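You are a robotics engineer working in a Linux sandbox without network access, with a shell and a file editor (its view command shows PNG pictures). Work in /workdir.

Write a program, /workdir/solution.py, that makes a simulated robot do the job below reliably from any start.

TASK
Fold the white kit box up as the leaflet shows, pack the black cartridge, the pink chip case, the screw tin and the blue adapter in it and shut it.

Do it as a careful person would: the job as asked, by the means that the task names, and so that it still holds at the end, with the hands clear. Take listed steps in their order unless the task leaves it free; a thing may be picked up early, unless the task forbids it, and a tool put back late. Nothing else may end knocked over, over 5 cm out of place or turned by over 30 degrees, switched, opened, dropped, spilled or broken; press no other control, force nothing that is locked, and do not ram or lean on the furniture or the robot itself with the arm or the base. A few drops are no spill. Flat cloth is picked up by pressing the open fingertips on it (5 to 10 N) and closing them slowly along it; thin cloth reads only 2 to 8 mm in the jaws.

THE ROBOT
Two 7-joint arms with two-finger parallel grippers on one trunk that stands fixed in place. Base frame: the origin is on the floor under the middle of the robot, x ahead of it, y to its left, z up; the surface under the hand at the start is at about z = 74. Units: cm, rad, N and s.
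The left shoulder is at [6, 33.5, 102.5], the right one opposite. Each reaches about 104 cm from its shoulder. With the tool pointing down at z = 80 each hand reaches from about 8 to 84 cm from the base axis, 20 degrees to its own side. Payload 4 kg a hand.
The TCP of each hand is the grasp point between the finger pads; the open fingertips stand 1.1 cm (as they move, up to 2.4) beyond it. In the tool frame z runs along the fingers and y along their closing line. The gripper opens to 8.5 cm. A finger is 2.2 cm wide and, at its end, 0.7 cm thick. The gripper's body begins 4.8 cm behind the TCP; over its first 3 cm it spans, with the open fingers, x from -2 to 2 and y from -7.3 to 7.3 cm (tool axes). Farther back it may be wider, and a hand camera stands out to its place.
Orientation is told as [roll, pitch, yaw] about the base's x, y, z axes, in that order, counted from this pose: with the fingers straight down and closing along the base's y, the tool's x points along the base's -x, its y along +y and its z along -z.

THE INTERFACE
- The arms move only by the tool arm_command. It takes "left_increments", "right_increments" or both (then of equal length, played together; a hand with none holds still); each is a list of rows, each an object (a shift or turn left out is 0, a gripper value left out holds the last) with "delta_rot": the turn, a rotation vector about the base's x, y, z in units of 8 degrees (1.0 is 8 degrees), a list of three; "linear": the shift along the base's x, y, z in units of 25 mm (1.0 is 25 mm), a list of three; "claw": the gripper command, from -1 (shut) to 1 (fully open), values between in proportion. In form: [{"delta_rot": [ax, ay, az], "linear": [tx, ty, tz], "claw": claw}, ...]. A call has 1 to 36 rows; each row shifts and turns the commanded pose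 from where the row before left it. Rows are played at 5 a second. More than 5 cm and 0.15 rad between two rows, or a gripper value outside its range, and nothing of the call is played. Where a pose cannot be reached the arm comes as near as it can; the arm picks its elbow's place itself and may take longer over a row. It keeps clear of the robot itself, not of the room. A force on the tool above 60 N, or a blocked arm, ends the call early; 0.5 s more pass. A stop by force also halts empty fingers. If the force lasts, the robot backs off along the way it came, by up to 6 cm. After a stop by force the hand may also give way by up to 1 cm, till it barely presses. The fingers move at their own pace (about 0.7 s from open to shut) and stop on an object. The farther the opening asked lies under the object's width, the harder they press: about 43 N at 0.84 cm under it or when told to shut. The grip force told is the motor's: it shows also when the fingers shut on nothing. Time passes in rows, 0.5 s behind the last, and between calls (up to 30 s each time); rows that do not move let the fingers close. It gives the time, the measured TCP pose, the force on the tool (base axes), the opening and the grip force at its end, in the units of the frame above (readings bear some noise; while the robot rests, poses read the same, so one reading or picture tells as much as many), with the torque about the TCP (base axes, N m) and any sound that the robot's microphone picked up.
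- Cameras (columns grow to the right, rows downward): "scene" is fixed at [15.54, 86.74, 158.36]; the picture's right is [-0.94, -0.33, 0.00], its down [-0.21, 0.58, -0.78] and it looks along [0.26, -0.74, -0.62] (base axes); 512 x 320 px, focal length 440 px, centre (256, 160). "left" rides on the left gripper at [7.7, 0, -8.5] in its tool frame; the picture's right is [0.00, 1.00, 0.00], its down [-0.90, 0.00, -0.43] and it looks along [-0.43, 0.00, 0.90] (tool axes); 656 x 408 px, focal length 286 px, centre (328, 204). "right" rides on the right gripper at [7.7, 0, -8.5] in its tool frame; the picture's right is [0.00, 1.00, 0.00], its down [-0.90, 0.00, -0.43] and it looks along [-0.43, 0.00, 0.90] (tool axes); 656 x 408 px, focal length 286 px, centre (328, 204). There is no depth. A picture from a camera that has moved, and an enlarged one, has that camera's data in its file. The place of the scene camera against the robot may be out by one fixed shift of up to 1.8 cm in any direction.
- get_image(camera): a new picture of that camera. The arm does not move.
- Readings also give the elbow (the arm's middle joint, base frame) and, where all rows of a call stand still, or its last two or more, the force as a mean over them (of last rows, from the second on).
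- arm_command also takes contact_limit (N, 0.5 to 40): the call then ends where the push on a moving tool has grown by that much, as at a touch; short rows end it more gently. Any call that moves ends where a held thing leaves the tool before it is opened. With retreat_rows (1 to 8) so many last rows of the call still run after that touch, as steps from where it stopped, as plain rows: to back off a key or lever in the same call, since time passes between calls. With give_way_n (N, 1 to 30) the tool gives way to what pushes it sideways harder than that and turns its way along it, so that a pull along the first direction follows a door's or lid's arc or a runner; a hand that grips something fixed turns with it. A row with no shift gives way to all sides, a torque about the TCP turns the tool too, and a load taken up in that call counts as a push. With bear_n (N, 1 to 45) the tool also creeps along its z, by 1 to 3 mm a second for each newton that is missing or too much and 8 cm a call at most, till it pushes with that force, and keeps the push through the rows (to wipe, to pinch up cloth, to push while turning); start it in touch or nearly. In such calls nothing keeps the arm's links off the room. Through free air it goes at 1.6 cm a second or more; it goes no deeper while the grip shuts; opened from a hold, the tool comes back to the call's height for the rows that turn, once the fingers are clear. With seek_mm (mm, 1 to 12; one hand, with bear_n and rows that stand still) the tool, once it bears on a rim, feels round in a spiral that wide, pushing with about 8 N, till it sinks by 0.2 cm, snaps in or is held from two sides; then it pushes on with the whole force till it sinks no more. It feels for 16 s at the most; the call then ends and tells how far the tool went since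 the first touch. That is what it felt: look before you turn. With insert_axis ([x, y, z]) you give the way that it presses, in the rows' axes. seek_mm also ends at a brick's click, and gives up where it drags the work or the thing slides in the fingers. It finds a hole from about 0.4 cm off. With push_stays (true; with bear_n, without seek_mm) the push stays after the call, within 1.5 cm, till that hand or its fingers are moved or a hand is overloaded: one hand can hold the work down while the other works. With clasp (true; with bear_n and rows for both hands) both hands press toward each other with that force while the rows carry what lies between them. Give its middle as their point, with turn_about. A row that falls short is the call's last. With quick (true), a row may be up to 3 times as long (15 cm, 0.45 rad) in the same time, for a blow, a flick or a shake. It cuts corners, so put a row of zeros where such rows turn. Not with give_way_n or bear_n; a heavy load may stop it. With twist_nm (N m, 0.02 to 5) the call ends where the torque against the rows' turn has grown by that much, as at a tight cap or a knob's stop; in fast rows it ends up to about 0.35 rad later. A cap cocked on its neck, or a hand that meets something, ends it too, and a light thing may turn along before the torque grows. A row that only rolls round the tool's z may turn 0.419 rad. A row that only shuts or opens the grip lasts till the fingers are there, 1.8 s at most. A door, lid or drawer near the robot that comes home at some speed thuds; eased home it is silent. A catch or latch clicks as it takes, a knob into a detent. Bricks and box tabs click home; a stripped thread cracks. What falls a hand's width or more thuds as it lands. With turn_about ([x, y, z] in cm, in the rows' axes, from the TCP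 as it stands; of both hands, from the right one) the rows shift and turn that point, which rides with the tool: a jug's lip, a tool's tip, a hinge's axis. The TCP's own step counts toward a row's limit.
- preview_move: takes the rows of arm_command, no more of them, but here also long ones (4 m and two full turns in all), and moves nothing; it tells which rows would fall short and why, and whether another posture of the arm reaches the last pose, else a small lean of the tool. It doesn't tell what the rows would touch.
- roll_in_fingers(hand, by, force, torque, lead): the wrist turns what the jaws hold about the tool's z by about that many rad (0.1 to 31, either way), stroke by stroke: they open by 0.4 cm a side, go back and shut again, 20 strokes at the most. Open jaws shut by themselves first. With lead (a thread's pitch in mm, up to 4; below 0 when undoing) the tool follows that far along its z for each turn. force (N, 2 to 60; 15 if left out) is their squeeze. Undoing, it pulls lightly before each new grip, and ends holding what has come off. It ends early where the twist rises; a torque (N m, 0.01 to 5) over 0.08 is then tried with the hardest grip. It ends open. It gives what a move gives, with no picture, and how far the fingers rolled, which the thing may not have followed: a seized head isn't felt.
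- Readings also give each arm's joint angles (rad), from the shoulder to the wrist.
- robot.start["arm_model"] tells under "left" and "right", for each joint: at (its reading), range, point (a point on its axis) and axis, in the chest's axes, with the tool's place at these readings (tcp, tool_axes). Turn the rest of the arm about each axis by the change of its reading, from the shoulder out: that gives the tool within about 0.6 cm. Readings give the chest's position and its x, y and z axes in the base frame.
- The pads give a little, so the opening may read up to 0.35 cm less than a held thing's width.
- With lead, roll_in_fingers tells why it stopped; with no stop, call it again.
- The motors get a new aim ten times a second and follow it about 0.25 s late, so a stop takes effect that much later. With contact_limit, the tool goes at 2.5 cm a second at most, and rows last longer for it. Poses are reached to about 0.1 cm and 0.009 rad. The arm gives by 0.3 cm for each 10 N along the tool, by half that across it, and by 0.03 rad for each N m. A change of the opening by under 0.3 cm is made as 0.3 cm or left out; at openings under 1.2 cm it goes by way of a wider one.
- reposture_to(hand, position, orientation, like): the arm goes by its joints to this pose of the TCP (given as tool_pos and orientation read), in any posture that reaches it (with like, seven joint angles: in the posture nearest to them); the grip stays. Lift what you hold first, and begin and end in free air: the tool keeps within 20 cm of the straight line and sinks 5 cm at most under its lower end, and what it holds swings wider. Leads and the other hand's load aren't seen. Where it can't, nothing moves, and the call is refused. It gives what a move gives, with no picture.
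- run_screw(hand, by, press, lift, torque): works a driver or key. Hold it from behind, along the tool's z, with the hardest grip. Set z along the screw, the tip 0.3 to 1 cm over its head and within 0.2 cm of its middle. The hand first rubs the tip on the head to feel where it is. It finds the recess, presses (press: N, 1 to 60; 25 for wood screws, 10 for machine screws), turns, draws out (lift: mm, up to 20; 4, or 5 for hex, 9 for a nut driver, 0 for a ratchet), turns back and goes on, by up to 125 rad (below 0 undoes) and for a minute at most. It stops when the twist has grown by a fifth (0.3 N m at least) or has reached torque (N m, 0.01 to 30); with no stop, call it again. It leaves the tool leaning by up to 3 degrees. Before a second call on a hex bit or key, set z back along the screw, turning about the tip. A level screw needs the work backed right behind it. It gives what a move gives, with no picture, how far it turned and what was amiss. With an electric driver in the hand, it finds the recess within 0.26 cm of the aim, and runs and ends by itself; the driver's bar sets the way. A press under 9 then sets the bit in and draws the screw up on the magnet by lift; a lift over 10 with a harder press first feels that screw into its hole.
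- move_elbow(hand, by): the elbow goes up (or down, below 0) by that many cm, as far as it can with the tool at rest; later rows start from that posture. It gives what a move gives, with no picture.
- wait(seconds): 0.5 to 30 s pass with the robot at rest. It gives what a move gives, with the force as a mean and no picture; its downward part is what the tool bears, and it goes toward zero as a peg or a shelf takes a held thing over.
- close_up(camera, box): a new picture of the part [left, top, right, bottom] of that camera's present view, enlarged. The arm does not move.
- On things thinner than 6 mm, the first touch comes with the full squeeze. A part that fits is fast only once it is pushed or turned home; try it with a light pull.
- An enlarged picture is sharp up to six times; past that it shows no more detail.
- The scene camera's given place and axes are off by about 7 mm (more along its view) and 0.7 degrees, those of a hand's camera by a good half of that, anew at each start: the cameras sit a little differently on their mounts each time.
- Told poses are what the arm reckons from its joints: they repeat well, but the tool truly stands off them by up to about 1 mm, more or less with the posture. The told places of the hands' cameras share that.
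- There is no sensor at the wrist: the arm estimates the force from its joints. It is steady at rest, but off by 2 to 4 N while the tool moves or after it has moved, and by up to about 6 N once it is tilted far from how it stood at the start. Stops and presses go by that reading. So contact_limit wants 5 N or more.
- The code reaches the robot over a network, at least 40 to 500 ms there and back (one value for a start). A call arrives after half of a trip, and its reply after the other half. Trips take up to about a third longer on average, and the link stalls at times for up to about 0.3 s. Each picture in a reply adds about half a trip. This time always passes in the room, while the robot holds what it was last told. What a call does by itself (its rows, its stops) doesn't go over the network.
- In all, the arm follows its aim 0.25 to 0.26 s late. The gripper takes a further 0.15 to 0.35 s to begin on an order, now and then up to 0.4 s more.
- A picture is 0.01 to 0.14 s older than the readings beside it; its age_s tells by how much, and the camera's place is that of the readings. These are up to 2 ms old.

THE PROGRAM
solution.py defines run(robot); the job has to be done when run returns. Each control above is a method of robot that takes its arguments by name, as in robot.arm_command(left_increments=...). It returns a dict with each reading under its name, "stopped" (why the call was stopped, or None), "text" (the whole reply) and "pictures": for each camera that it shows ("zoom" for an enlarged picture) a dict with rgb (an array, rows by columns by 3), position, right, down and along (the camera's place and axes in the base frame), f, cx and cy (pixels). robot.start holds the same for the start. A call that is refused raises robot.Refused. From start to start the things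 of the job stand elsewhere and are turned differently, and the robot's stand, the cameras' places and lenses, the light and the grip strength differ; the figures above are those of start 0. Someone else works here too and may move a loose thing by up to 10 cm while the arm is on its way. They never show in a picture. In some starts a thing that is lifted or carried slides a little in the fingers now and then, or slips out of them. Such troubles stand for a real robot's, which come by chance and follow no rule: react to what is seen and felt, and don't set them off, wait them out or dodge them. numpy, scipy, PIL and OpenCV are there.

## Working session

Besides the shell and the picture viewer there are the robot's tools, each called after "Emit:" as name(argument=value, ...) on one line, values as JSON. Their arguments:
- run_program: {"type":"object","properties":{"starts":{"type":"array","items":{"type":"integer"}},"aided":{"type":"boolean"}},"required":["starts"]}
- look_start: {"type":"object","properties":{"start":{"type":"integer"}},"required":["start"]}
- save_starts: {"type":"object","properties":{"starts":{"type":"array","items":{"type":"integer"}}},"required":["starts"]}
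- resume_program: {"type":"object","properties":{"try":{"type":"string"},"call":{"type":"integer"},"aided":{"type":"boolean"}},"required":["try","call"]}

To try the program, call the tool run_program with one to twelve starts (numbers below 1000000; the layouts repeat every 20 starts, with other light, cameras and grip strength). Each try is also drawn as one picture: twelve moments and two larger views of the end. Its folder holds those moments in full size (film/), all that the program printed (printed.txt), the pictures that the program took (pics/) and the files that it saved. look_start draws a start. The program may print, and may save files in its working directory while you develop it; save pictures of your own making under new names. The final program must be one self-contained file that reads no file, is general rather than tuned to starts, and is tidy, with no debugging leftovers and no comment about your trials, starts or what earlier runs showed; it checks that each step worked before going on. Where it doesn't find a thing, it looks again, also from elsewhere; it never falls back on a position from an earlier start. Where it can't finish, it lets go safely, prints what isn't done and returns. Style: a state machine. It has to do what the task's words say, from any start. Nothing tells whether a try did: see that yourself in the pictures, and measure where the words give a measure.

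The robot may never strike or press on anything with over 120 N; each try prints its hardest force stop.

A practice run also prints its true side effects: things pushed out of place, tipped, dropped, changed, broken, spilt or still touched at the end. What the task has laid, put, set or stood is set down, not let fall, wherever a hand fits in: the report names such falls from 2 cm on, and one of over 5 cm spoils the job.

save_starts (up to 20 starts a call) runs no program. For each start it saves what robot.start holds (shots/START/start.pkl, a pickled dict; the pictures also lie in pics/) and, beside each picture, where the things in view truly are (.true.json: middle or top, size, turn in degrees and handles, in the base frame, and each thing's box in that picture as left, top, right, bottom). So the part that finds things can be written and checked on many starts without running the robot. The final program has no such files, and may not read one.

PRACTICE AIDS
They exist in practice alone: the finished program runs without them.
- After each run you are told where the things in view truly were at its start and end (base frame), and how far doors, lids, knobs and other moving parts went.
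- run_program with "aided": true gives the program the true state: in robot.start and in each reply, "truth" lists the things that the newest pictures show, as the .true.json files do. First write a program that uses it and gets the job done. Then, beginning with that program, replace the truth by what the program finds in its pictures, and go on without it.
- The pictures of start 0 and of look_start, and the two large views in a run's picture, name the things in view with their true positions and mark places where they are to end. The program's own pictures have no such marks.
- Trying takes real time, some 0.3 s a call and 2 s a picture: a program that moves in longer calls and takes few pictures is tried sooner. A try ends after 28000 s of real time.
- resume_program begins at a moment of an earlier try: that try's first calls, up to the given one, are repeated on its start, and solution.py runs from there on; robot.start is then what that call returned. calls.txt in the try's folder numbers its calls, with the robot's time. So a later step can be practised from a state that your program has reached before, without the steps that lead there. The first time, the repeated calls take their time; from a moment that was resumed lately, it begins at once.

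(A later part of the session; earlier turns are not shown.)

```bash
cd /workdir && ls && wc -l src/*.py && cat build && cat src/1_base.py src/2_arms.py
```

```text
__pycache__
build
e.py
e_tuck.py
lsim.py
maps.py
mk
mont.py
pics
prim.py
rect.py
runs
shots
solution.py
src
start0
v
xlib.py
   65 src/1_base.py
  219 src/2_arms.py
  138 src/3_box.py
  295 src/4_eyes.py
  248 src/5_plan.py
  224 src/6_stance.py
  310 src/7_job.py
   62 src/dev.py
   32 src/stub.py
 1593 total
#!/bin/bash
# ./build final | stub | dev  [extra file]
cd /workdir
case $1 in
 final) cat src/[1-7]_*.py > solution.py;;
 stub) (cat src/[1-35-7]_*.py; echo "VERBOSE=${V:-0}; STOP=None"; cat src/stub.py src/dev.py $2) > solution.py;;
 dev) (cat src/[1-7]_*.py; echo "VERBOSE=${V:-0}; STOP=None"; cat src/dev.py $2) > solution.py;;
esac
python3 -m py_compile solution.py && python3 -c "import solution"
"""Fold the flat kit box, pack its four parts and shut it.

Lengths are in cm, angles in degrees, heights above the table. The box frame has its origin
in the middle of the box's floor, u toward the lid and v to the left of that.

A hand's pose is (x, y, z, azimuth, lean, gap): where its fingertips are, the direction in which
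its camera stands out, how far its body leans that way, and how far the fingers are open.
"""
from itertools import product

import cv2
import numpy as np
from scipy.spatial.transform import Rotation

TABLE = 74.0
HANDS = ('left', 'right')
SIDE = {'left': 1, 'right': -1}
OTHER = {'left': 'right', 'right': 'left'}


class Trouble(Exception):
    """A step did not go as it should."""


def sin(degrees):
    return np.sin(np.radians(degrees))


def cos(degrees):
    return np.cos(np.radians(degrees))


def heading(degrees):
    return np.stack([cos(degrees), sin(degrees)], -1)


def bearing(vector):
    return np.degrees(np.arctan2(vector[..., 1], vector[..., 0]))


def wrap(degrees, period=360):
    return (degrees + period / 2) % period - period / 2


def length(vector):
    return np.linalg.norm(vector, axis=-1)


def placed(pose, points):
    """Points of the frame (x, y, turn) in the base frame; any further coordinate stays."""
    pose, points = np.asarray(pose, float), np.asarray(points, float)
    c, s = cos(pose[..., 2]), sin(pose[..., 2])
    u, v = points[..., 0], points[..., 1]
    x, y = pose[..., 0] + c * u - s * v, pose[..., 1] + s * u + c * v
    rest = [np.broadcast_to(points[..., k], x.shape) for k in range(2, points.shape[-1])]
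    return np.stack([x, y] + rest, -1)


def local(pose, points):
    """Base-frame points (x, y) in the frame (x, y, turn)."""
    pose = np.asarray(pose, float)
    offset = np.asarray(points, float)[..., :2] - pose[..., :2]
    return placed(pose * [0, 0, -1], offset)


# ------------------------------------------------------------------------------------ the arms

FINGER = 1.1            # half the width of a finger
FULL_GAP = 8.5
TIP_TO_WRIST = 33.35
UPPER_ARM, FOREARM = 42.1, 31.4
SHOULDER = {hand: np.array([6.0, 33.5 * SIDE[hand], 102.5 - TABLE]) for hand in HANDS}
TOOL_DOWN = np.diag([-1.0, 1.0, -1.0])


def tool_axes(azimuth, lean):
    c, s, cl, sl = cos(azimuth), sin(azimuth), cos(lean), sin(lean)
    return np.array([[cl * c, s, -sl * c], [cl * s, -c, -sl * s], [-sl, 0.0, -cl]])


def tip_beyond_tcp(gap):
    return np.sqrt(5.75 ** 2 - (gap / 2 - 0.56) ** 2) - 3.32


def tool_up(pose):
    azimuth, lean = pose[..., 3], pose[..., 4]
    return np.stack([sin(lean) * cos(azimuth), sin(lean) * sin(azimuth), cos(lean)], -1)


def wrist_of(pose):
    return pose[..., :3] + TIP_TO_WRIST * tool_up(pose)


def elbow_of(hand, pose):
    """Where the elbow settles for a pose: above the line to the wrist and a little outward."""
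    span = wrist_of(pose) - SHOULDER[hand]
    distance = length(span)[..., None]
    along = span / distance
    foot = np.minimum((distance ** 2 + UPPER_ARM ** 2 - FOREARM ** 2) / (2 * distance), UPPER_ARM)
    out = np.array([0.0, 0.3 * SIDE[hand], 1.0])
    out = out - (along @ out)[..., None] * along
    return SHOULDER[hand] + foot * along + np.sqrt(UPPER_ARM ** 2 - foot ** 2) * out / length(out)[..., None]


def strain(hand, pose):
    """0 for a pose that the arm takes with ease; it grows as the arm nears its limits."""
    wrist = wrist_of(pose)
    distance = length(wrist - SHOULDER[hand])
    forearm = elbow_of(hand, pose) - wrist
    bend = np.degrees(np.arccos(np.clip(np.sum(forearm * tool_up(pose), -1) / length(forearm), -1, 1)))
    excess = [distance - 69.5, 27.5 - distance, (bend - 106) / 3, 15 - length(wrist[..., :2])]
    return np.maximum(excess, 0).sum(0)


def room_between(poses):
    """How near the middle lines of the two arms come to each other, with the hands in these poses."""
    joints = {hand: (SHOULDER[hand], elbow_of(hand, pose), wrist_of(pose), pose[..., :3]) for hand, pose in poses.items()}
    rooms = []
    for hand, (_, elbow, wrist, _) in joints.items():
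        other = joints[OTHER[hand]]
        for point, (start, end) in product((wrist, (wrist + elbow) / 2), zip(other, other[1:])):
            share = np.sum((point - start) * (end - start), -1) / length(end - start) ** 2
            rooms.append(length(point - start - np.clip(share, 0, 1)[..., None] * (end - start)))
    return np.min(rooms, 0)


def roll_room(hand, pose):
    """How far the hand is from the end of its roll, where its camera points at the elbow."""
    return np.abs(wrap(pose[..., 3] - bearing(elbow_of(hand, pose) - wrist_of(pose))))


def altered(pose, **values):
    pose = np.array(pose, float)
    for key, value in values.items():
        pose[('x', 'y', 'z', 'azimuth', 'lean', 'gap').index(key)] = value
    return pose


class Arms:
    """Moves the fingertips along straight lines and keeps track of what has been commanded."""

    def __init__(self, robot):
        self.robot = robot
        self.reading = robot.start
        self.pose, self.sent = {}, {}
        self.missed = {hand: [] for hand in HANDS}      # poses at which a hand fell short
        self.clicks = 0
        for hand in HANDS:
            self.adopt_reading(hand, min(self.gap(hand), FULL_GAP))

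    def gap(self, hand):
        return float(self.reading[hand + '_grip_width'])

    def force(self, hand):
        return np.array(self.reading[hand + '_force'], float)

    def tcp(self, hand):
        axes = Rotation.from_euler('xyz', self.reading[hand + '_orientation']).as_matrix() @ TOOL_DOWN
        return np.array(self.reading[hand + '_tool_pos']) - [0, 0, TABLE], axes

    def tip(self, hand):
        point, axes = self.tcp(hand)
        return point + axes[:, 2] * tip_beyond_tcp(self.gap(hand))

    def strain(self, hand, pose):
        """A pose's strain, and more of it near where this hand has fallen short before."""
        offsets = [length(wrist_of(pose) - wrist_of(missed)) + 0.05 * np.abs(wrap(pose[..., 3] - missed[3]))
                   for missed in self.missed[hand]]
        return strain(hand, pose) + sum(5 * np.maximum(1 - offset / 14, 0) for offset in offsets)

    def adopt_reading(self, hand, gap):
        point, axes = self.sent[hand] = self.tcp(hand)
        azimuth = np.degrees(np.arctan2(axes[0, 1], -axes[1, 1]))
        lean = np.degrees(np.arcsin(-axes[2, 0]))
        self.pose[hand] = np.r_[point + axes[:, 2] * tip_beyond_tcp(gap), azimuth, lean, gap]

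    def row_to(self, hand, pose):
        axes = tool_axes(pose[3], pose[4])
        point = pose[:3] - axes[:, 2] * tip_beyond_tcp(pose[5])
        last_point, last_axes = self.sent[hand]
        self.pose[hand], self.sent[hand] = pose, (point, axes)
        turn = np.degrees(Rotation.from_matrix(axes @ last_axes.T).as_rotvec())
        return {'linear': ((point - last_point) / 2.5).tolist(), 'delta_rot': (turn / 8).tolist(),
                'claw': float(np.clip(2 * pose[5] / FULL_GAP - 1, -1, 1))}

    def move(self, paths, step=3.0, dwell=0.0, touch=None, turn=8.0, exact=True):
        """Lead each hand through its list of poses, by `step` cm and `turn` degrees a row.

        The lists are played together. With `touch` (N) the move ends at a contact and returns True.
        Unless it has to be `exact`, a hand may fall short of a pose.
        """
        last = {hand: self.pose[hand] for hand in paths}
        track = []
        for index in range(max(len(path) for path in paths.values())):
            change = {}
            for hand, path in paths.items():
                change[hand] = np.array(path[min(index, len(path) - 1)], float) - last[hand]
                change[hand][3] = wrap(change[hand][3])
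            count = max(max(length(c[:3]) / step, length(c[3:5]) / turn, 1) for c in change.values())
            count = int(np.ceil(count - 1e-6))
            track += [{hand: last[hand] + change[hand] * k / count for hand in paths} for k in range(1, count + 1)]
            last = track[-1]
        track += [last] * int(round(5 * dwell))
        options = {'contact_limit': touch} if touch else {}
        for first in range(0, len(track), 36):
            rows = {hand + '_increments': [self.row_to(hand, poses[hand]) for poses in track[first:first + 36]]
                    for hand in paths}
            if self.play(rows, options, exact):
                return True
        return False

    def play(self, rows, options, exact):
        hands = [hand for hand in HANDS if hand + '_increments' in rows]
        try:
            self.reading = self.robot.arm_command(**rows, **options)
        except self.robot.Refused as refusal:
            for hand in hands:
                self.adopt_reading(hand, self.pose[hand][5])
            raise Trouble(f'a move was refused ({refusal})')
        text, stopped = self.reading['text'], self.reading['stopped']
        self.clicks += sum(line.count('click') for line in text.splitlines() if line.startswith('heard'))
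        short = [hand for hand in hands if f'{hand} hand out of reach' in text]
        for hand in hands if stopped or short else ():
            self.adopt_reading(hand, self.pose[hand][5])
        if short and exact:
            self.missed[short[0]].append(self.pose[short[0]])
            raise Trouble(f'the {short[0]} hand could not reach its pose')
        if stopped and not options:
            raise Trouble(f'a move was stopped ({stopped})')
        return bool(stopped)

    def set_gap(self, hand, gap):
        self.move({hand: [altered(self.pose[hand], gap=gap)]}, dwell=0.8)

    def lift(self, height, hands=HANDS):
        """Draw the hands straight up; one after the other where the arms are in each other's way."""
        for group in [hands] + 2 * [[hand] for hand in hands]:
            low = [hand for hand in group if self.pose[hand][2] < height - 0.3]
            if low:
                self.move({hand: [altered(self.pose[hand], z=height)] for hand in low}, step=3.0, exact=False)
                self.catch_up(low)
        if min(self.pose[hand][2] for hand in hands) < 7:
            raise Trouble('a hand cannot be lifted clear')

    def catch_up(self, hands):
        """Go on from where these free hands are, if that is not where they were sent."""
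        for hand in hands:
            if length(self.tcp(hand)[0] - self.sent[hand][0]) > 0.3:
                self.adopt_reading(hand, self.pose[hand][5])

    def roll_to(self, hand, goal):
        """The turn that brings the hand to a pose without passing the end of its last joint."""
        elbow = np.array(self.reading[hand + '_elbow']) - [0, 0, TABLE]
        now = self.pose[hand]
        swing = wrap(bearing(elbow_of(hand, goal) - wrist_of(goal)) - bearing(elbow - wrist_of(now)))
        joint = np.degrees(self.reading[hand + '_joint angles'][6])
        turn = wrap(goal[3] - now[3])
        ahead = joint - SIDE[hand] * (turn - swing)
        return turn - SIDE[hand] * (wrap(ahead - 12) + 12 - ahead)

    def travel(self, goals, height, middle):
        """Bring the hands over to new poses at a safe height, turning them on their own sides.

        `middle` is the y that divides these sides. A hand without a goal waits on its side.
        """
        self.lift(height)
        paths = {}
        for hand in HANDS:
            now, side = self.pose[hand], SIDE[hand]
            goal = np.array(goals.get(hand, now), float)
            aside = side * middle + 22 if hand in goals else max(side * middle, side * goals[OTHER[hand]][1]) + 30
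            turn = self.roll_to(hand, goal)
            start, end = (np.array([np.clip(pose[0], 36, 56), side * max(aside, side * pose[1]), max(pose[2], height),
                                    now[3] + share * turn, 0, goal[5]]) for pose, share in ((now, 0), (goal, 1)))
            if hand in goals and abs(turn) < 20 and length(goal[:2] - now[:2]) < 8:
                paths[hand] = [goal]
            else:
                paths[hand] = [start + (end - start) * share for share in (0, 1 / 3, 2 / 3, 1)]
                paths[hand] += [goal] * (hand in goals)
        self.move(paths, step=4.4, dwell=0.2, exact=False)
        self.catch_up(HANDS)
        if any(length(self.pose[hand][:3] - goals[hand][:3]) > 1 for hand in goals):
            self.move({hand: [goals[hand]] for hand in goals}, dwell=0.2)
```

```bash
cd /workdir && cat src/3_box.py src/4_eyes.py src/stub.py src/dev.py
```

```text
# ------------------------------------------------------------------------------------- the box

CARD = 0.3              # thickness of the card
WALL = 4.3              # from a wall's foot crease to its top crease
FLOOR_U, FLOOR_V = 7.41, 8.65
SIDE_HEIGHT = 4.35
EAR_U = 7.06
WALL_TOP, INNER_WALL = 0.69, 4.15
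LID, LID_V = 13.81, 8.22
WING, FLAP = 3.5, 3.44
FLAP_U = FLOOR_U + WALL + LID
FRONT_RIM = (-7.06, 4.6)    # u and height of the finished front wall's top


def mirrored(outline):
    return [(u, -v) for u, v in outline[::-1]]


def symmetric(outline):
    return outline + mirrored(outline)


def make_panels():
    """name: (parent, point on its crease, crease axis, outline), all as they lie in the flat blank."""
    panels = {
        'floor': (None, (0, 0), (0, 1), symmetric([(7.41, 8.65), (-7.41, 8.65)])),
        'front wall': ('floor', (-7.41, 0), (0, 1), symmetric([(-7.41, 8.9), (-11.71, 8.9)])),
        'wall top': ('front wall', (-11.71, 0), (0, 1), symmetric([(-11.71, 8.45), (-12.4, 8.45)])),
        'inner wall': ('wall top', (-12.4, 0), (0, 1), symmetric([(-12.4, 8.45), (-16.55, 8.2)])),
        'back wall': ('floor', (7.41, 0), (0, -1), symmetric([(11.71, 8.72), (7.41, 8.72)])),
        'lid': ('back wall', (11.71, 0), (0, -1), symmetric([(25.52, 8.25), (11.71, 8.25)])),
        'lid flap': ('lid', (25.52, 0), (0, -1), symmetric([(28.95, 6.6), (25.52, 7.8)]))}
    for side in HANDS:
        sign = SIDE[side]
        flip = list if sign > 0 else mirrored
        panels[side + ' side'] = ('floor', (0, sign * FLOOR_V), (sign, 0),
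                                  flip([(-7.06, 8.65), (7.06, 8.65), (7.06, 13.0), (-7.06, 13.0)]))
        panels[side + ' front ear'] = (side + ' side', (-EAR_U, 0), (0, 1), flip(
            [(-7.06, 9.0), (-7.06, 12.85), (-10.7, 12.85), (-12.7, 11.85), (-12.7, 9.0)]))
        panels[side + ' back ear'] = (side + ' side', (EAR_U, 0), (0, -1), flip(
            [(7.06, 9.0), (12.15, 9.0), (12.15, 11.85), (10.15, 12.85), (7.06, 12.85)]))
        panels[side + ' lid wing'] = ('lid', (0, sign * LID_V), (sign, 0), flip(
            [(12.35, 8.22), (24.95, 8.22), (23.55, 11.72), (16.3, 11.72), (14.0, 10.5), (13.1, 9.75), (12.5, 8.95)]))
    return panels


PANELS = make_panels()


LOCKED = {'left side': 90, 'right side': 90, 'left front ear': 90, 'right front ear': 90,
          'front wall': 89, 'wall top': 88, 'inner wall': 91}
SHUT = {'back wall': 90, 'lid': 91, 'lid flap': 88, 'left back ear': 90, 'right back ear': 90}


def panel_frames(angle):
    """name: (rotation, shift) that take a panel from its place in the blank to its place in the box."""
    frames = {}
    for name, (parent, point, axis, _) in PANELS.items():
        outer, shift = frames[parent] if parent else (np.eye(3), np.array([0, 0, CARD / 2]))
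        cross = np.array([[0, 0, axis[1]], [0, 0, -axis[0]], [-axis[1], axis[0], 0]])
        turn = np.eye(3) + sin(angle[name]) * cross + (1 - cos(angle[name])) * cross @ cross
        point = np.array([*point, 0.0])
        frames[name] = outer @ turn, shift + outer @ (point - turn @ point)
    return frames


def along_path(corners, spacing):
    """Points on the straight lines through these corners, at most `spacing` apart."""
    corners = np.asarray(corners, float)
    legs = [np.linspace(a, b, int(length((b - a)[:3]) / spacing) + 1, endpoint=False) for a, b in zip(corners, corners[1:])]
    return np.concatenate(legs + [corners[-1:]])


class Box:
    """What is known of the box: its pose (x, y, turn) and the angle of each crease."""

    def __init__(self):
        self.pose = None
        self.angle = dict.fromkeys(PANELS, 0.0)

    def points(self):
        """Points on the edges of all panels, in the box frame."""
        return np.concatenate([along_path(PANELS[name][3] + PANELS[name][3][:1], 0.8) @ turn[:, :2].T + shift
                               for name, (turn, shift) in panel_frames(self.angle).items()])

    def top(self):
        return self.points()[:, 2].max()

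    def holds(self, part):
        return bool(self.front_locked() and np.all(np.abs(local(self.pose, part)) < [6.5, 8]))

    def front_edge_height(self):
        slopes = np.cumsum([self.angle[name] for name in ('front wall', 'wall top', 'inner wall')])
        return sin(slopes) @ [WALL, WALL_TOP, INNER_WALL] + 4 * (slopes[-1] > 90)

    def front_locked(self):
        return self.angle['front wall'] > 80 and self.angle['wall top'] + self.angle['inner wall'] > 165

    def lid_down(self):
        return self.angle['back wall'] + self.angle['lid'] < 30

    def is_shut(self):
        return self.angle['back wall'] > 82 and self.angle['back wall'] + self.angle['lid'] > 174


def lid_point(back, lid, reach):
    """(u, z) on the lid's outer face, `reach` from its crease, at these angles of back wall and lid."""
    crease = np.array([FLOOR_U, CARD / 2]) + WALL * heading(back)
    return crease + reach * heading(back + lid) + CARD / 2 * heading(back + lid - 90)


def flap_point(lid, flap, reach):
    """(u, z) on the flap's outer face, `reach` from its crease, while the back wall stands."""
    crease = np.array([FLOOR_U, CARD / 2 + WALL]) + LID * heading(90 + lid)
    return crease + reach * heading(90 + lid + flap) + CARD / 2 * heading(lid + flap)


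def curl_point(front, curl, reach):
    """(-u, z) of a finger's lower edge that bears on the inner wall, `reach` from its crease.

    `front` is the front wall's angle, and `curl` how much further the inner wall is turned.
    """
    inner = front + curl
    crease = (np.array([FLOOR_U, CARD / 2]) + WALL * heading(front)
              + WALL_TOP * heading(front + min(90, 0.7 * curl)) + CARD / 2 * heading(inner - 90))
    point, edge = crease + reach * heading(inner), crease + INNER_WALL * heading(inner)
    return max(point[0], edge[0]), point[1]


# The parts: width (across which they are gripped), length, height, and their place (u, v) in the box.
PARTS = {'black cartridge': ((4.6, 5.8, 1.8), (-2.5, 3.0)),
         'pink chip case': ((3.8, 5.6, 2.0), (3.4, -3.5)),
         'screw tin': ((4.4, 4.4, 2.1), (3.5, 3.1)),
         'blue adapter': ((3.4, 5.4, 1.7), (-2.8, -3.6))}
ROUND_PART = 'screw tin'
GRIP_HEIGHT = 0.5       # of the fingertips above a part's foot


# -------------------------------------------------------------------------------------- seeing

WOOD = (0.26, -0.40)    # usual log(red / green) and log(blue / green) of the table top
COLOURS = ('wood', 'pale', 'pink', 'red', 'blue')
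# A part's top: half its length and width, its colour, and the same for its label.
TOPS = {'black cartridge': ((2.9, 2.3), None, (1.75, 1.95), 'red'),
        'pink chip case': ((2.8, 1.9), 'pink', (1.15, 1.57), 'pale'),
        'screw tin': ((2.1, 2.1), 'pale', (0.9, 1.5), 'pale'),
        'blue adapter': ((2.1, 1.68), 'blue', (1.12, 1.37), 'pale')}


def ramp(value, zero, one):
    return np.clip((value - zero) / (one - zero), 0, 1)


def blurred(image, sigma):
    return cv2.GaussianBlur(image, (0, 0), sigma)


def unit(vector):
    return vector / np.maximum(length(vector), 1e-9)[..., None]


def turned_left(vector):
    return np.stack([-vector[..., 1], vector[..., 0]], -1)


def doubled(direction):
    """A unit vector at twice its angle, which is the same for a line's two directions."""
    x, y = direction[..., 0], direction[..., 1]
    return np.stack([x * x - y * y, 2 * x * y], -1)


def sample(image, pixels):
    """The image's values at these (column, row) places; zero outside."""
    flat = pixels.reshape(-1, 2).astype(np.float32)
    grid = np.concatenate([flat, np.zeros((1000 - len(flat) % 1000, 2), np.float32)]).reshape(-1, 1000, 2)
    values = cv2.remap(image, grid, None, cv2.INTER_LINEAR)
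    return values.reshape((-1,) + image.shape[2:])[:len(flat)].reshape(pixels.shape[:-1] + image.shape[2:])


def colour_slopes(shades):
    """How the colours change along the columns and along the rows."""
    return [cv2.Sobel(shades, cv2.CV_32F, *order, scale=1 / 8) for order in ((1, 0), (0, 1))]


def edge_energy(shades):
    """For each pixel the doubled direction across its edge, times the edge's energy, and that energy."""
    x, y = colour_slopes(shades)
    return np.dstack([(x * x - y * y).sum(2), (2 * x * y).sum(2), (x * x + y * y).sum(2)])


def edge_field(energy, sigma, faint=0.018):
    """The doubled direction across the strongest edge within about `sigma` pixels; near zero without one."""
    near = blurred(energy, sigma)
    return near[..., :2] / (near[..., 2:] + faint ** 2 * (0.35 + 0.65 / sigma))


def within(outline, points):
    """Whether points lie inside a convex outline."""
    corners = np.array(outline, float)
    normals = turned_left(np.roll(corners, -1, 0) - corners)
    sides = points @ normals.T - np.sum(corners * normals, 1)
    return np.all(sides > 0, -1) | np.all(sides < 0, -1)


def edge_marks(outline, spacing):
    """Points spread over the sides of an outline, and each side's direction."""
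    points, directions = [], []
    for start, end in zip(np.array(outline, float), np.roll(outline, -1, 0)):
        count = int(np.ceil(length(end - start) / spacing))
        points += [start + (end - start) * (k + 0.5) / count for k in range(count)]
        directions += [unit(end - start)] * count
    return np.array(points), np.array(directions)


def make_box_marks():
    """Points on both faces of all cut edges and creases: panel, place and direction in the blank, whether on a crease."""
    marks = []
    for index, (name, (parent, _, _, outline)) in enumerate(PANELS.items()):
        for point, direction in zip(*edge_marks(outline, 0.9)):
            inward = turned_left(direction) * (1 if within(outline, point + 0.01 * turned_left(direction)) else -1)
            beyond = [other for other, panel in PANELS.items() if within(panel[3], point - 0.03 * inward)]
            if beyond in ([], [parent]):
                marks += [(index, [*(point + face * inward * len(beyond)), face], [*direction, 0], bool(beyond))
                          for face in (CARD / 2, -CARD / 2)]
    return [np.array(column) for column in zip(*marks)]


MARK_PANEL, MARK_PLACE, MARK_DIRECTION, MARK_ON_CREASE = make_box_marks()


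def box_marks(pose, angle):
    """Where the marks on the box's edges are in the base frame, and their directions."""
    turns, shifts = (np.array(column)[MARK_PANEL] for column in zip(*panel_frames(angle).values()))
    return (placed(pose, np.einsum('nij,nj->ni', turns, MARK_PLACE) + shifts),
            placed(np.multiply(pose, [0, 0, 1]), np.einsum('nij,nj->ni', turns, MARK_DIRECTION)))


def hidden_by_box(pose, angle, eye, points):
    """Whether a panel lies between these points and the eye."""
    points, eye = np.c_[local(pose, points), points[:, 2]], np.r_[local(pose, eye), eye[2]]
    hidden = np.zeros(len(points), bool)
    for name, (turn, shift) in panel_frames(angle).items():
        start, ray = (points - shift) @ turn, (eye - points) @ turn
        share = (np.array([[0.1], [-0.1]]) - start[:, 2]) / (ray[:, 2] + 1e-9)
        hidden |= np.any((share > 0) & (share < 1) & within(PANELS[name][3], start[:, :2] + share[..., None] * ray[:, :2]), 0)
    return hidden


def part_marks(name, pose, floor=0.0):
    """Points round a part's top and round its label in the base frame, and their directions."""
    top, _, label, _ = TOPS[name]
    corners = np.array([(1, 1), (-1, 1), (-1, -1), (1, -1)])
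    outlines = [top * (heading(np.arange(0, 360, 10.0)) if name == ROUND_PART else corners), label * corners]
    points, directions = (np.concatenate(column) for column in zip(*[edge_marks(outline, 0.45) for outline in outlines]))
    return (placed(pose, np.c_[points, np.full(len(points), floor + PARTS[name][0][2])]),
            placed(np.multiply(pose, [0, 0, 1]), np.c_[directions, np.zeros(len(points))]))


def hand_solids(arms, hand, own, holding):
    """Corner points of convex solids that together cover a hand and what it holds."""
    half, tip = arms.gap(hand) / 2, tip_beyond_tcp(arms.gap(hand))
    point, axes = arms.tcp(hand)
    solids = [[(x * wide, side * y, z) for x in (-1, 1) for wide, y, z in section] for side in (-1, 1) for section in (
        [(1.5, half - 0.35, tip + 0.35), (1.5, half + 1.1, tip + 0.35), (1.5, half - 0.35, tip - 4.2), (1.2, half + 1.7, tip - 0.6),
         (1.2, half + 1.7, tip - 4.2)],
        [(1.5, half - 0.2, tip - 3.9), (1.5, half + 3.1, tip - 4.2), (2.2, 0.3, -7.5), (1.6, 6.8, -7.0)])]
    solids += [[(x, y, z) for x in (-3.3, 3.3) for y in (-half, half) for z in (tip - 2, tip + 1)]] * holding
    if not own:
        solids += [[(x, y, z) for x in (-5, 10.5) for y in (-4.8, 4.8) for z in (-7.5, -34)]]
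    return [point + np.array(solid) @ axes.T for solid in solids]


class View:
    """A picture from a hand's camera, with what is read from it."""

    def __init__(self, hand, picture, mount, wood):
        self.hand, self.mount = hand, mount
        self.eye = np.array(picture['position']) - [0, 0, TABLE]
        self.axes = np.array([picture['right'], picture['down'], picture['along']])
        self.focus, self.centre = picture['f'], np.array([picture['cx'], picture['cy']]) - 0.5
        red, green, blue = np.moveaxis(np.log(blurred(picture['rgb'].astype(np.float32), 0.7) + 8), 2, 0)
        self.tint = blurred(np.dstack([red - green, blue - green]), 0.7)
        light = (red + green + blue) / 3
        self.shades = np.dstack([np.log(np.exp(light) + 25), 1.2 * self.tint])
        self.energy = edge_energy(self.shades)
        self.fields = {}
        self.clear = np.zeros(light.shape, np.float32)
        self.clear[4:-4, 4:-4] = 1
        self.light = light - np.percentile(light, 70)
        self.balance(wood)

    def balance(self, wood):
        """Sort the pixels by their colour, as compared with the table's."""
        a, b = np.moveaxis(self.tint - np.float32(wood), 2, 0)
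        self.colours = dict(zip(COLOURS, (
            ramp(np.abs(a), 0.15, 0.09) * ramp(np.abs(b), 0.19, 0.12) * ramp(self.light, -1.5, -1.2),
            ramp(b, 0.06, 0.14) * ramp(b, 0.58, 0.5) * ramp(a, 0, -0.06) * ramp(a, -0.46, -0.38) * ramp(self.light, -1.0, -0.7),
            ramp(b, 0.1, 0.18) * ramp(a + b, 0.18, 0.28) * ramp(a, -0.16, -0.08) * ramp(self.light, -1.2, -0.9),
            ramp(a, 0.14, 0.26) * ramp(a - b, -0.1, 0.05),
            ramp(b, 0.45, 0.55))))

    def in_camera(self, points):
        turn = Rotation.from_rotvec(np.radians(self.mount[3:])).as_matrix()
        return ((points - self.eye) @ self.axes.T - self.mount[:3]) @ turn

    def project(self, points):
        seen = self.in_camera(points)
        return self.centre + self.focus * seen[..., :2] / np.maximum(seen[..., 2:], 0.05)

    def clear_of(self, solids):
        """The part of the picture that these solids leave free."""
        clear = self.clear.copy()
        for corners in solids:
            if self.in_camera(corners)[:, 2].min() > 0.5:
                cv2.fillConvexPoly(clear, cv2.convexHull(self.project(corners).astype(np.int32)), 0)
        return clear

    def shows(self, points):
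        return (sample(self.clear, self.project(points)) > 0.99) & (self.in_camera(points)[..., 2] > 3)

    def normals(self, points, directions):
        return unit(turned_left(self.project(points + 0.05 * directions) - self.project(points)))

    def evidence(self, points, directions, sigma):
        """Near 1 where the picture has an edge of this direction within about `sigma` pixels, else near 0."""
        if sigma not in self.fields:
            self.fields[sigma] = edge_field(self.energy, sigma) * self.clear[..., None]
        field = sample(self.fields[sigma], self.project(points))
        agreement = np.sum(field * doubled(self.normals(points, directions)), -1)
        return np.maximum(agreement, 0) ** 2

    def nearest_edges(self, points, directions, reach):
        """For each point the normal in the picture, the pixel of the best edge within `reach`, and how clear it is."""
        pixels, normals = self.project(points), self.normals(points, directions)
        steps = np.arange(-2 * reach - 1, 2 * reach + 1.1, 0.5)
        energy = sample(self.energy, pixels[:, None] + steps[:, None] * normals[:, None])
        across = np.sqrt(np.maximum(np.sum(energy[..., :2] * doubled(normals)[:, None], -1), 0))
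        before, middle, after = across[:, :-2], across[:, 1:-1], across[:, 2:]
        merit = (middle >= np.maximum(before, after)) * middle / (middle + 0.03) * np.exp(-0.5 * (steps[1:-1] / reach) ** 2)
        best = np.arange(len(points)), merit.argmax(1)
        between = 0.25 * (after - before)[best] / np.maximum((2 * middle - before - after)[best], 1e-6)
        found = pixels + (steps[1:-1][best[1]] + np.clip(between, -0.25, 0.25))[:, None] * normals
        return normals, found, (merit[best] > 0) * ramp(middle[best], 0.008, 0.035)


def fit_edges(views, marks, visible, values, spread, reaches):
    """Adjust `values` until the marks lie on the pictures' edges; each stays within about its `spread` unless they show otherwise.

    `marks(values)` gives points and directions, and `visible(values, view)` tells which of them a view shows.
    """
    start, values = np.array(values, float), np.array(values, float)
    for reach in reaches:
        points, directions = marks(values)
        shown = [visible(values, view) for view in views]
        edges = [view.nearest_edges(points[chosen], directions[chosen], reach) for view, chosen in zip(views, shown)]

        def misses(trial):
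            moved = marks(trial)[0]
            return np.concatenate([np.sum((view.project(moved[chosen]) - found) * normals, -1)
                                   for view, chosen, (normals, found, _) in zip(views, shown, edges)])
        slopes = np.transpose([misses(values + nudge) for nudge in 0.01 * np.eye(len(values))])
        miss = misses(values)
        slopes = (slopes - miss[:, None]) / 0.01
        step = np.zeros(len(values))
        for _ in range(4):
            weight = 0.3 * np.concatenate([edge[2] for edge in edges]) / (1 + ((miss + slopes @ step) / (0.5 * reach)) ** 2) ** 2
            step = -np.linalg.solve((slopes.T * weight) @ slopes + np.diag(1 / np.square(spread)),
                                    slopes.T @ (weight * miss) + (values - start) / np.square(spread))
        values += step
    marks(values)
    return values


class Map:
    """What the views show at one height over a part of the table, as seen from above."""

    def __init__(self, views, middle, half_size, cell, height, solids=()):
        steps = [np.arange(-half, half, cell) + centre for centre, half in zip(middle, half_size)]
        self.cell, self.points = cell, np.stack(np.meshgrid(*steps, indexing='ij'), -1)
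        points = np.dstack([self.points, np.full(self.points.shape[:2], height)])
        total, weight = np.zeros(points.shape[:2] + (len(COLOURS) + 3,), np.float32), np.zeros(points.shape[:2], np.float32)
        for view in views:
            pixels, ray = view.project(points), view.eye - points
            seen = (sample(view.clear_of(solids), pixels) > 0.99) & (view.in_camera(points)[..., 2] > 3)
            share = cv2.erode(seen.astype(np.float32), np.ones((3, 3))) * (ray[..., 2] / length(ray)) ** 3 / ray[..., 2]
            energy = edge_energy(blurred(sample(view.shades, pixels), 0.7))
            layers = [sample(view.colours[colour], pixels) for colour in COLOURS]
            total += share[..., None] * np.dstack(layers + [edge_field(energy, 1.3, 0.025)[..., ::-1] * [1, -1],
                                                            ramp(np.sqrt(blurred(energy[..., 2], 1.0)), 0.02, 0.06)])
            weight += share
        self.layers = dict(zip(COLOURS + ('skew edge', 'straight edge', 'busy'),
                               np.moveaxis(total / np.maximum(weight, 1e-9)[..., None], 2, 0)))
        self.layers['seen'] = (weight > 0).astype(np.float32)

    def mean(self, layer, offsets, factors=1.0):
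        """For each cell the mean of a layer over these offsets from it."""
        cells = np.round(offsets[:, :2] / self.cell).astype(int)
        size = np.abs(cells).max()
        kernel = np.zeros((2 * size + 1,) * 2, np.float32)
        np.add.at(kernel, tuple((cells + size).T), factors)
        return cv2.filter2D(self.layers[layer], -1, kernel / len(cells), borderType=cv2.BORDER_CONSTANT)

    def mean_edge(self, offsets, directions):
        straight, skew = doubled(turned_left(directions[:, :2])).T
        return self.mean('straight edge', offsets, straight) + self.mean('skew edge', offsets, skew)

    def best(self, score, turns):
        """The pose (x, y, turn) at which `score(turn)`, a value for each cell, is highest, and that value."""
        scores = np.array([score(np.array([0, 0, turn])) for turn in turns])
        turn, *cell = np.unravel_index(scores.argmax(), scores.shape)
        return np.r_[self.points[tuple(cell)], turns[turn]], scores.max()

    def find_blank(self):
        outline, directions = (column[~MARK_ON_CREASE] for column in box_marks((0, 0, 0), Box().angle))
        spots = area_points([(-20, 32, 16)], 1.0)
        inside = np.any([within(panel[3], spots) for panel in PANELS.values()], 0)
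        return self.best(lambda pose: self.mean('pale', placed(pose, spots[inside])) - self.mean('wood', placed(pose, spots[inside]))
                         + 0.3 * self.mean('wood', placed(pose, spots[~inside]))
                         + self.mean_edge(placed(pose, outline), placed(pose, directions)), np.arange(-180, 180, 4.0))

    def find_part(self, name):
        top, colour, label, label_colour = TOPS[name]
        spots = area_points([(-top[0], top[0], top[1])], 0.2)
        on_label = np.all(np.abs(spots) < np.subtract(label, 0.15), 1)
        on_top = np.any(np.abs(spots) > np.add(label, 0.15), 1) & np.all(np.abs(spots) < np.subtract(top, 0.1), 1)
        on_top &= (name != ROUND_PART) | (length(spots) < top[0] - 0.1)

        def score(pose):
            zones = [(label_colour, on_label), ('busy', on_label)] + [(colour, on_top)] * bool(colour)
            likeness = np.prod([ramp(self.mean(layer, placed(pose, spots[zone])), 0.1, 0.7) for layer, zone in zones], 0)
            return likeness * self.mean_edge(*part_marks(name, pose))
        return self.best(score, np.arange(0, 180, 15.0))

class StubTable:
    front = None
    things = np.zeros((0, 3))
    def taken(s, p): return (p[..., 1] < s.y) | (p[..., 0] > s.front + 53)

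class Eyes:
    def __init__(s, robot, arms, box):
        s.robot, s.arms, s.box, s.parts, s.table = robot, arms, box, {}, StubTable()
    def sync(s):
        T = TRUTH; b = T['box']
        yaw = b['yaw'] + 90.
        if s.box.pose is not None: yaw = s.box.pose[2] + wrap(yaw - s.box.pose[2])
        s.box.pose = np.array([*b['centre'][:2], yaw])
        for n in PANELS:
            if n in T: s.box.angle[n] = T[n]['now']
        for n in PARTS:
            if n in T: s.parts[n] = np.array([*T[n]['centre'][:2], T[n]['yaw'] + 90.])
    def look(s, creases=(), hands=HANDS):
        for h in hands: s.robot.get_image(camera=h)
        s.sync(); s.in_sight = set(PARTS)
    def survey(s):
        s.robot.get_image(camera='scene')
        for x, y, az, lean in ((36, 20, 180, 0), (60, 16, 180, -5), (48, 22, 90, 0), (56, 20, 0, -10)):
            s.arms.travel({h: (x, SIDE[h] * y, 24, SIDE[h] * az, lean, 0) for h in HANDS}, 24, 0)
            s.look()
        if s.table.front is None:
            s.table.front = placed(s.box.pose, s.box.points())[:, 0].min()
            s.table.y = TRUTH['fire button']['centre'][1] + 4 if 'fire button' in TRUTH else -38
    def note_hold(s, hand, name):
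        s.robot.get_image(camera=hand); s.name = name; s.dz = TRUTH[name]['centre'][2] - s.arms.tip(hand)[2]
        return np.array(TRUTH[name]['centre'][:2])
    def has_slid(s, hand): return abs(TRUTH[s.name]['centre'][2] - s.arms.tip(hand)[2] - s.dz) > 0.3
# ---------------- dev logging
import pickle, time
TRUTH = {}; LOG = []; DEV = {'n': 0, 'last': {}, 'verbose': VERBOSE}
AB = {'left side':'SL','right side':'SR','left front ear':'fl','right front ear':'fr','left back ear':'bl','right back ear':'br','front wall':'F','wall top':'T','inner wall':'I','back wall':'B','lid':'L','left lid wing':'wl','right lid wing':'wr','lid flap':'fp'}
def take_truth(r):
    for t in r.get('truth') or []:
        TRUTH[t['name'].replace('white kit box', '').strip() or 'box'] = t
def changes(key='last'):
    last = DEV.setdefault(key, {}); o = ''
    for n, a in AB.items():
        if n in TRUTH and abs(TRUTH[n]['now'] - last.get(n, 0)) > 1.5:
            last[n] = TRUTH[n]['now']; o += f' {a}={last[n]:.0f}'
    for n in ['box'] + list(PARTS):
        if n in TRUTH:
            t = TRUTH[n]; q = np.r_[t['centre'], t['yaw'] / 5, t.get('tilt', 0) / 5]
            if n not in last or np.abs(q - last[n]).max() > 0.35:
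                last[n] = q; o += f" {n.split()[0]}({q[0]:.1f} {q[1]:.1f} {q[2]-74:.1f} y{wrap(t['yaw']+90):.0f}" + (f" t{t['tilt']}" if t.get('tilt') else '') + ')'
    return o
def note(*a): DEV['file'].write(' '.join(map(str, a)) + '\n'); DEV['file'].flush()
class Spy:
    def __init__(s, robot):
        s.r = robot; s.Refused = robot.Refused; s.start = robot.start
        if 'left_tool_pos' not in s.start: s.start = robot.wait(seconds=0.5)
        take_truth(robot.start); s.keep('start', s.start, {})
    def keep(s, name, r, k):
        e = {a: b for a, b in r.items() if a not in ('pictures', 'arm_model')}
        e.update(wall=time.time(), call=DEV['n'], what=name, state=DEV.get('state'), pictures={c: {a: b for a, b in p.items() if a != 'rgb'} for c, p in r.get('pictures', {}).items()})
        LOG.append(e)
    def __getattr__(s, name):
        def f(**k):
            DEV['n'] += 1
            r = getattr(s.r, name)(**k); take_truth(r); s.keep(name, r, k)
            if name == 'arm_command':
                o = f"#{DEV['n']}"; job = DEV.get('job'); P = job.box.pose if job and job.box.pose is not None else np.zeros(3)
                for h in HANDS:
                    if h + '_increments' in k:
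                        ax = Rotation.from_euler('xyz', r[h + '_orientation']).as_matrix() @ TOOL_DOWN
                        p = np.array(r[h + '_tool_pos']) + ax[:, 2] * tip_beyond_tcp(r[h + '_grip_width']); q = local(P, p); F = local(P * [0, 0, 1], r[h + '_force'])
                        o += f" {h[0].upper()}[{q[0]:.1f} {q[1]:.1f} {p[2]-74:.2f}|{F[0]:.0f} {F[1]:.0f} {r[h + '_force'][2]:.0f}" + (f"|w{r[h + '_grip_width']} {r[h + '_grip_force']:.0f}N" if r[h + '_grip_width'] > .05 else '') + (f"|j7 {np.degrees(r[h + '_joint angles'][6]):.0f}" if p[2] > 84 else '') + ']'
                ex = [l for l in r['text'].split('\n') if l and not l.startswith(('clock', 'left_', 'right_', 'chest', 'left joints', 'right joints', 'stops so far', 'truth'))]
                note(o, changes(), *(['  !', str(ex)[:300]] if ex else []))
            elif (c := changes()): note(f"#{DEV['n']} {name}", c)
            return r
        return f
def run(robot):
    DEV['file'] = open('log.txt', 'w')
    job = DEV['job'] = Job(Spy(robot))
    def wrapped(name, f):
        def g():
            DEV['state'] = name
            if name != 'decide': note(f"== {name} {job.subject if isinstance(job.subject, str) else np.round(job.subject, 1) if isinstance(job.subject, np.ndarray) else job.subject and job.subject[0]} #{DEV['n']} t={job.arms.reading['clock']:.0f}")
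            if STOP and STOP(job, name): raise SystemExit
            try: return f()
            except Trouble as t: note('!! ', t); raise
            finally:
                if name != 'decide' and VERBOSE: print(f"#{DEV['n']} {name}:{changes('state')}" if False else f"#{DEV['n']} {name}:{changes('st')}")
        return g
    job.states = {n: wrapped(n, f) for n, f in job.states.items()}
    try: job.run()
    except SystemExit: pass
    finally:
        pickle.dump(LOG, open('log.pkl', 'wb')); print('calls', DEV['n'], 'clock', job.arms.reading['clock'])
```

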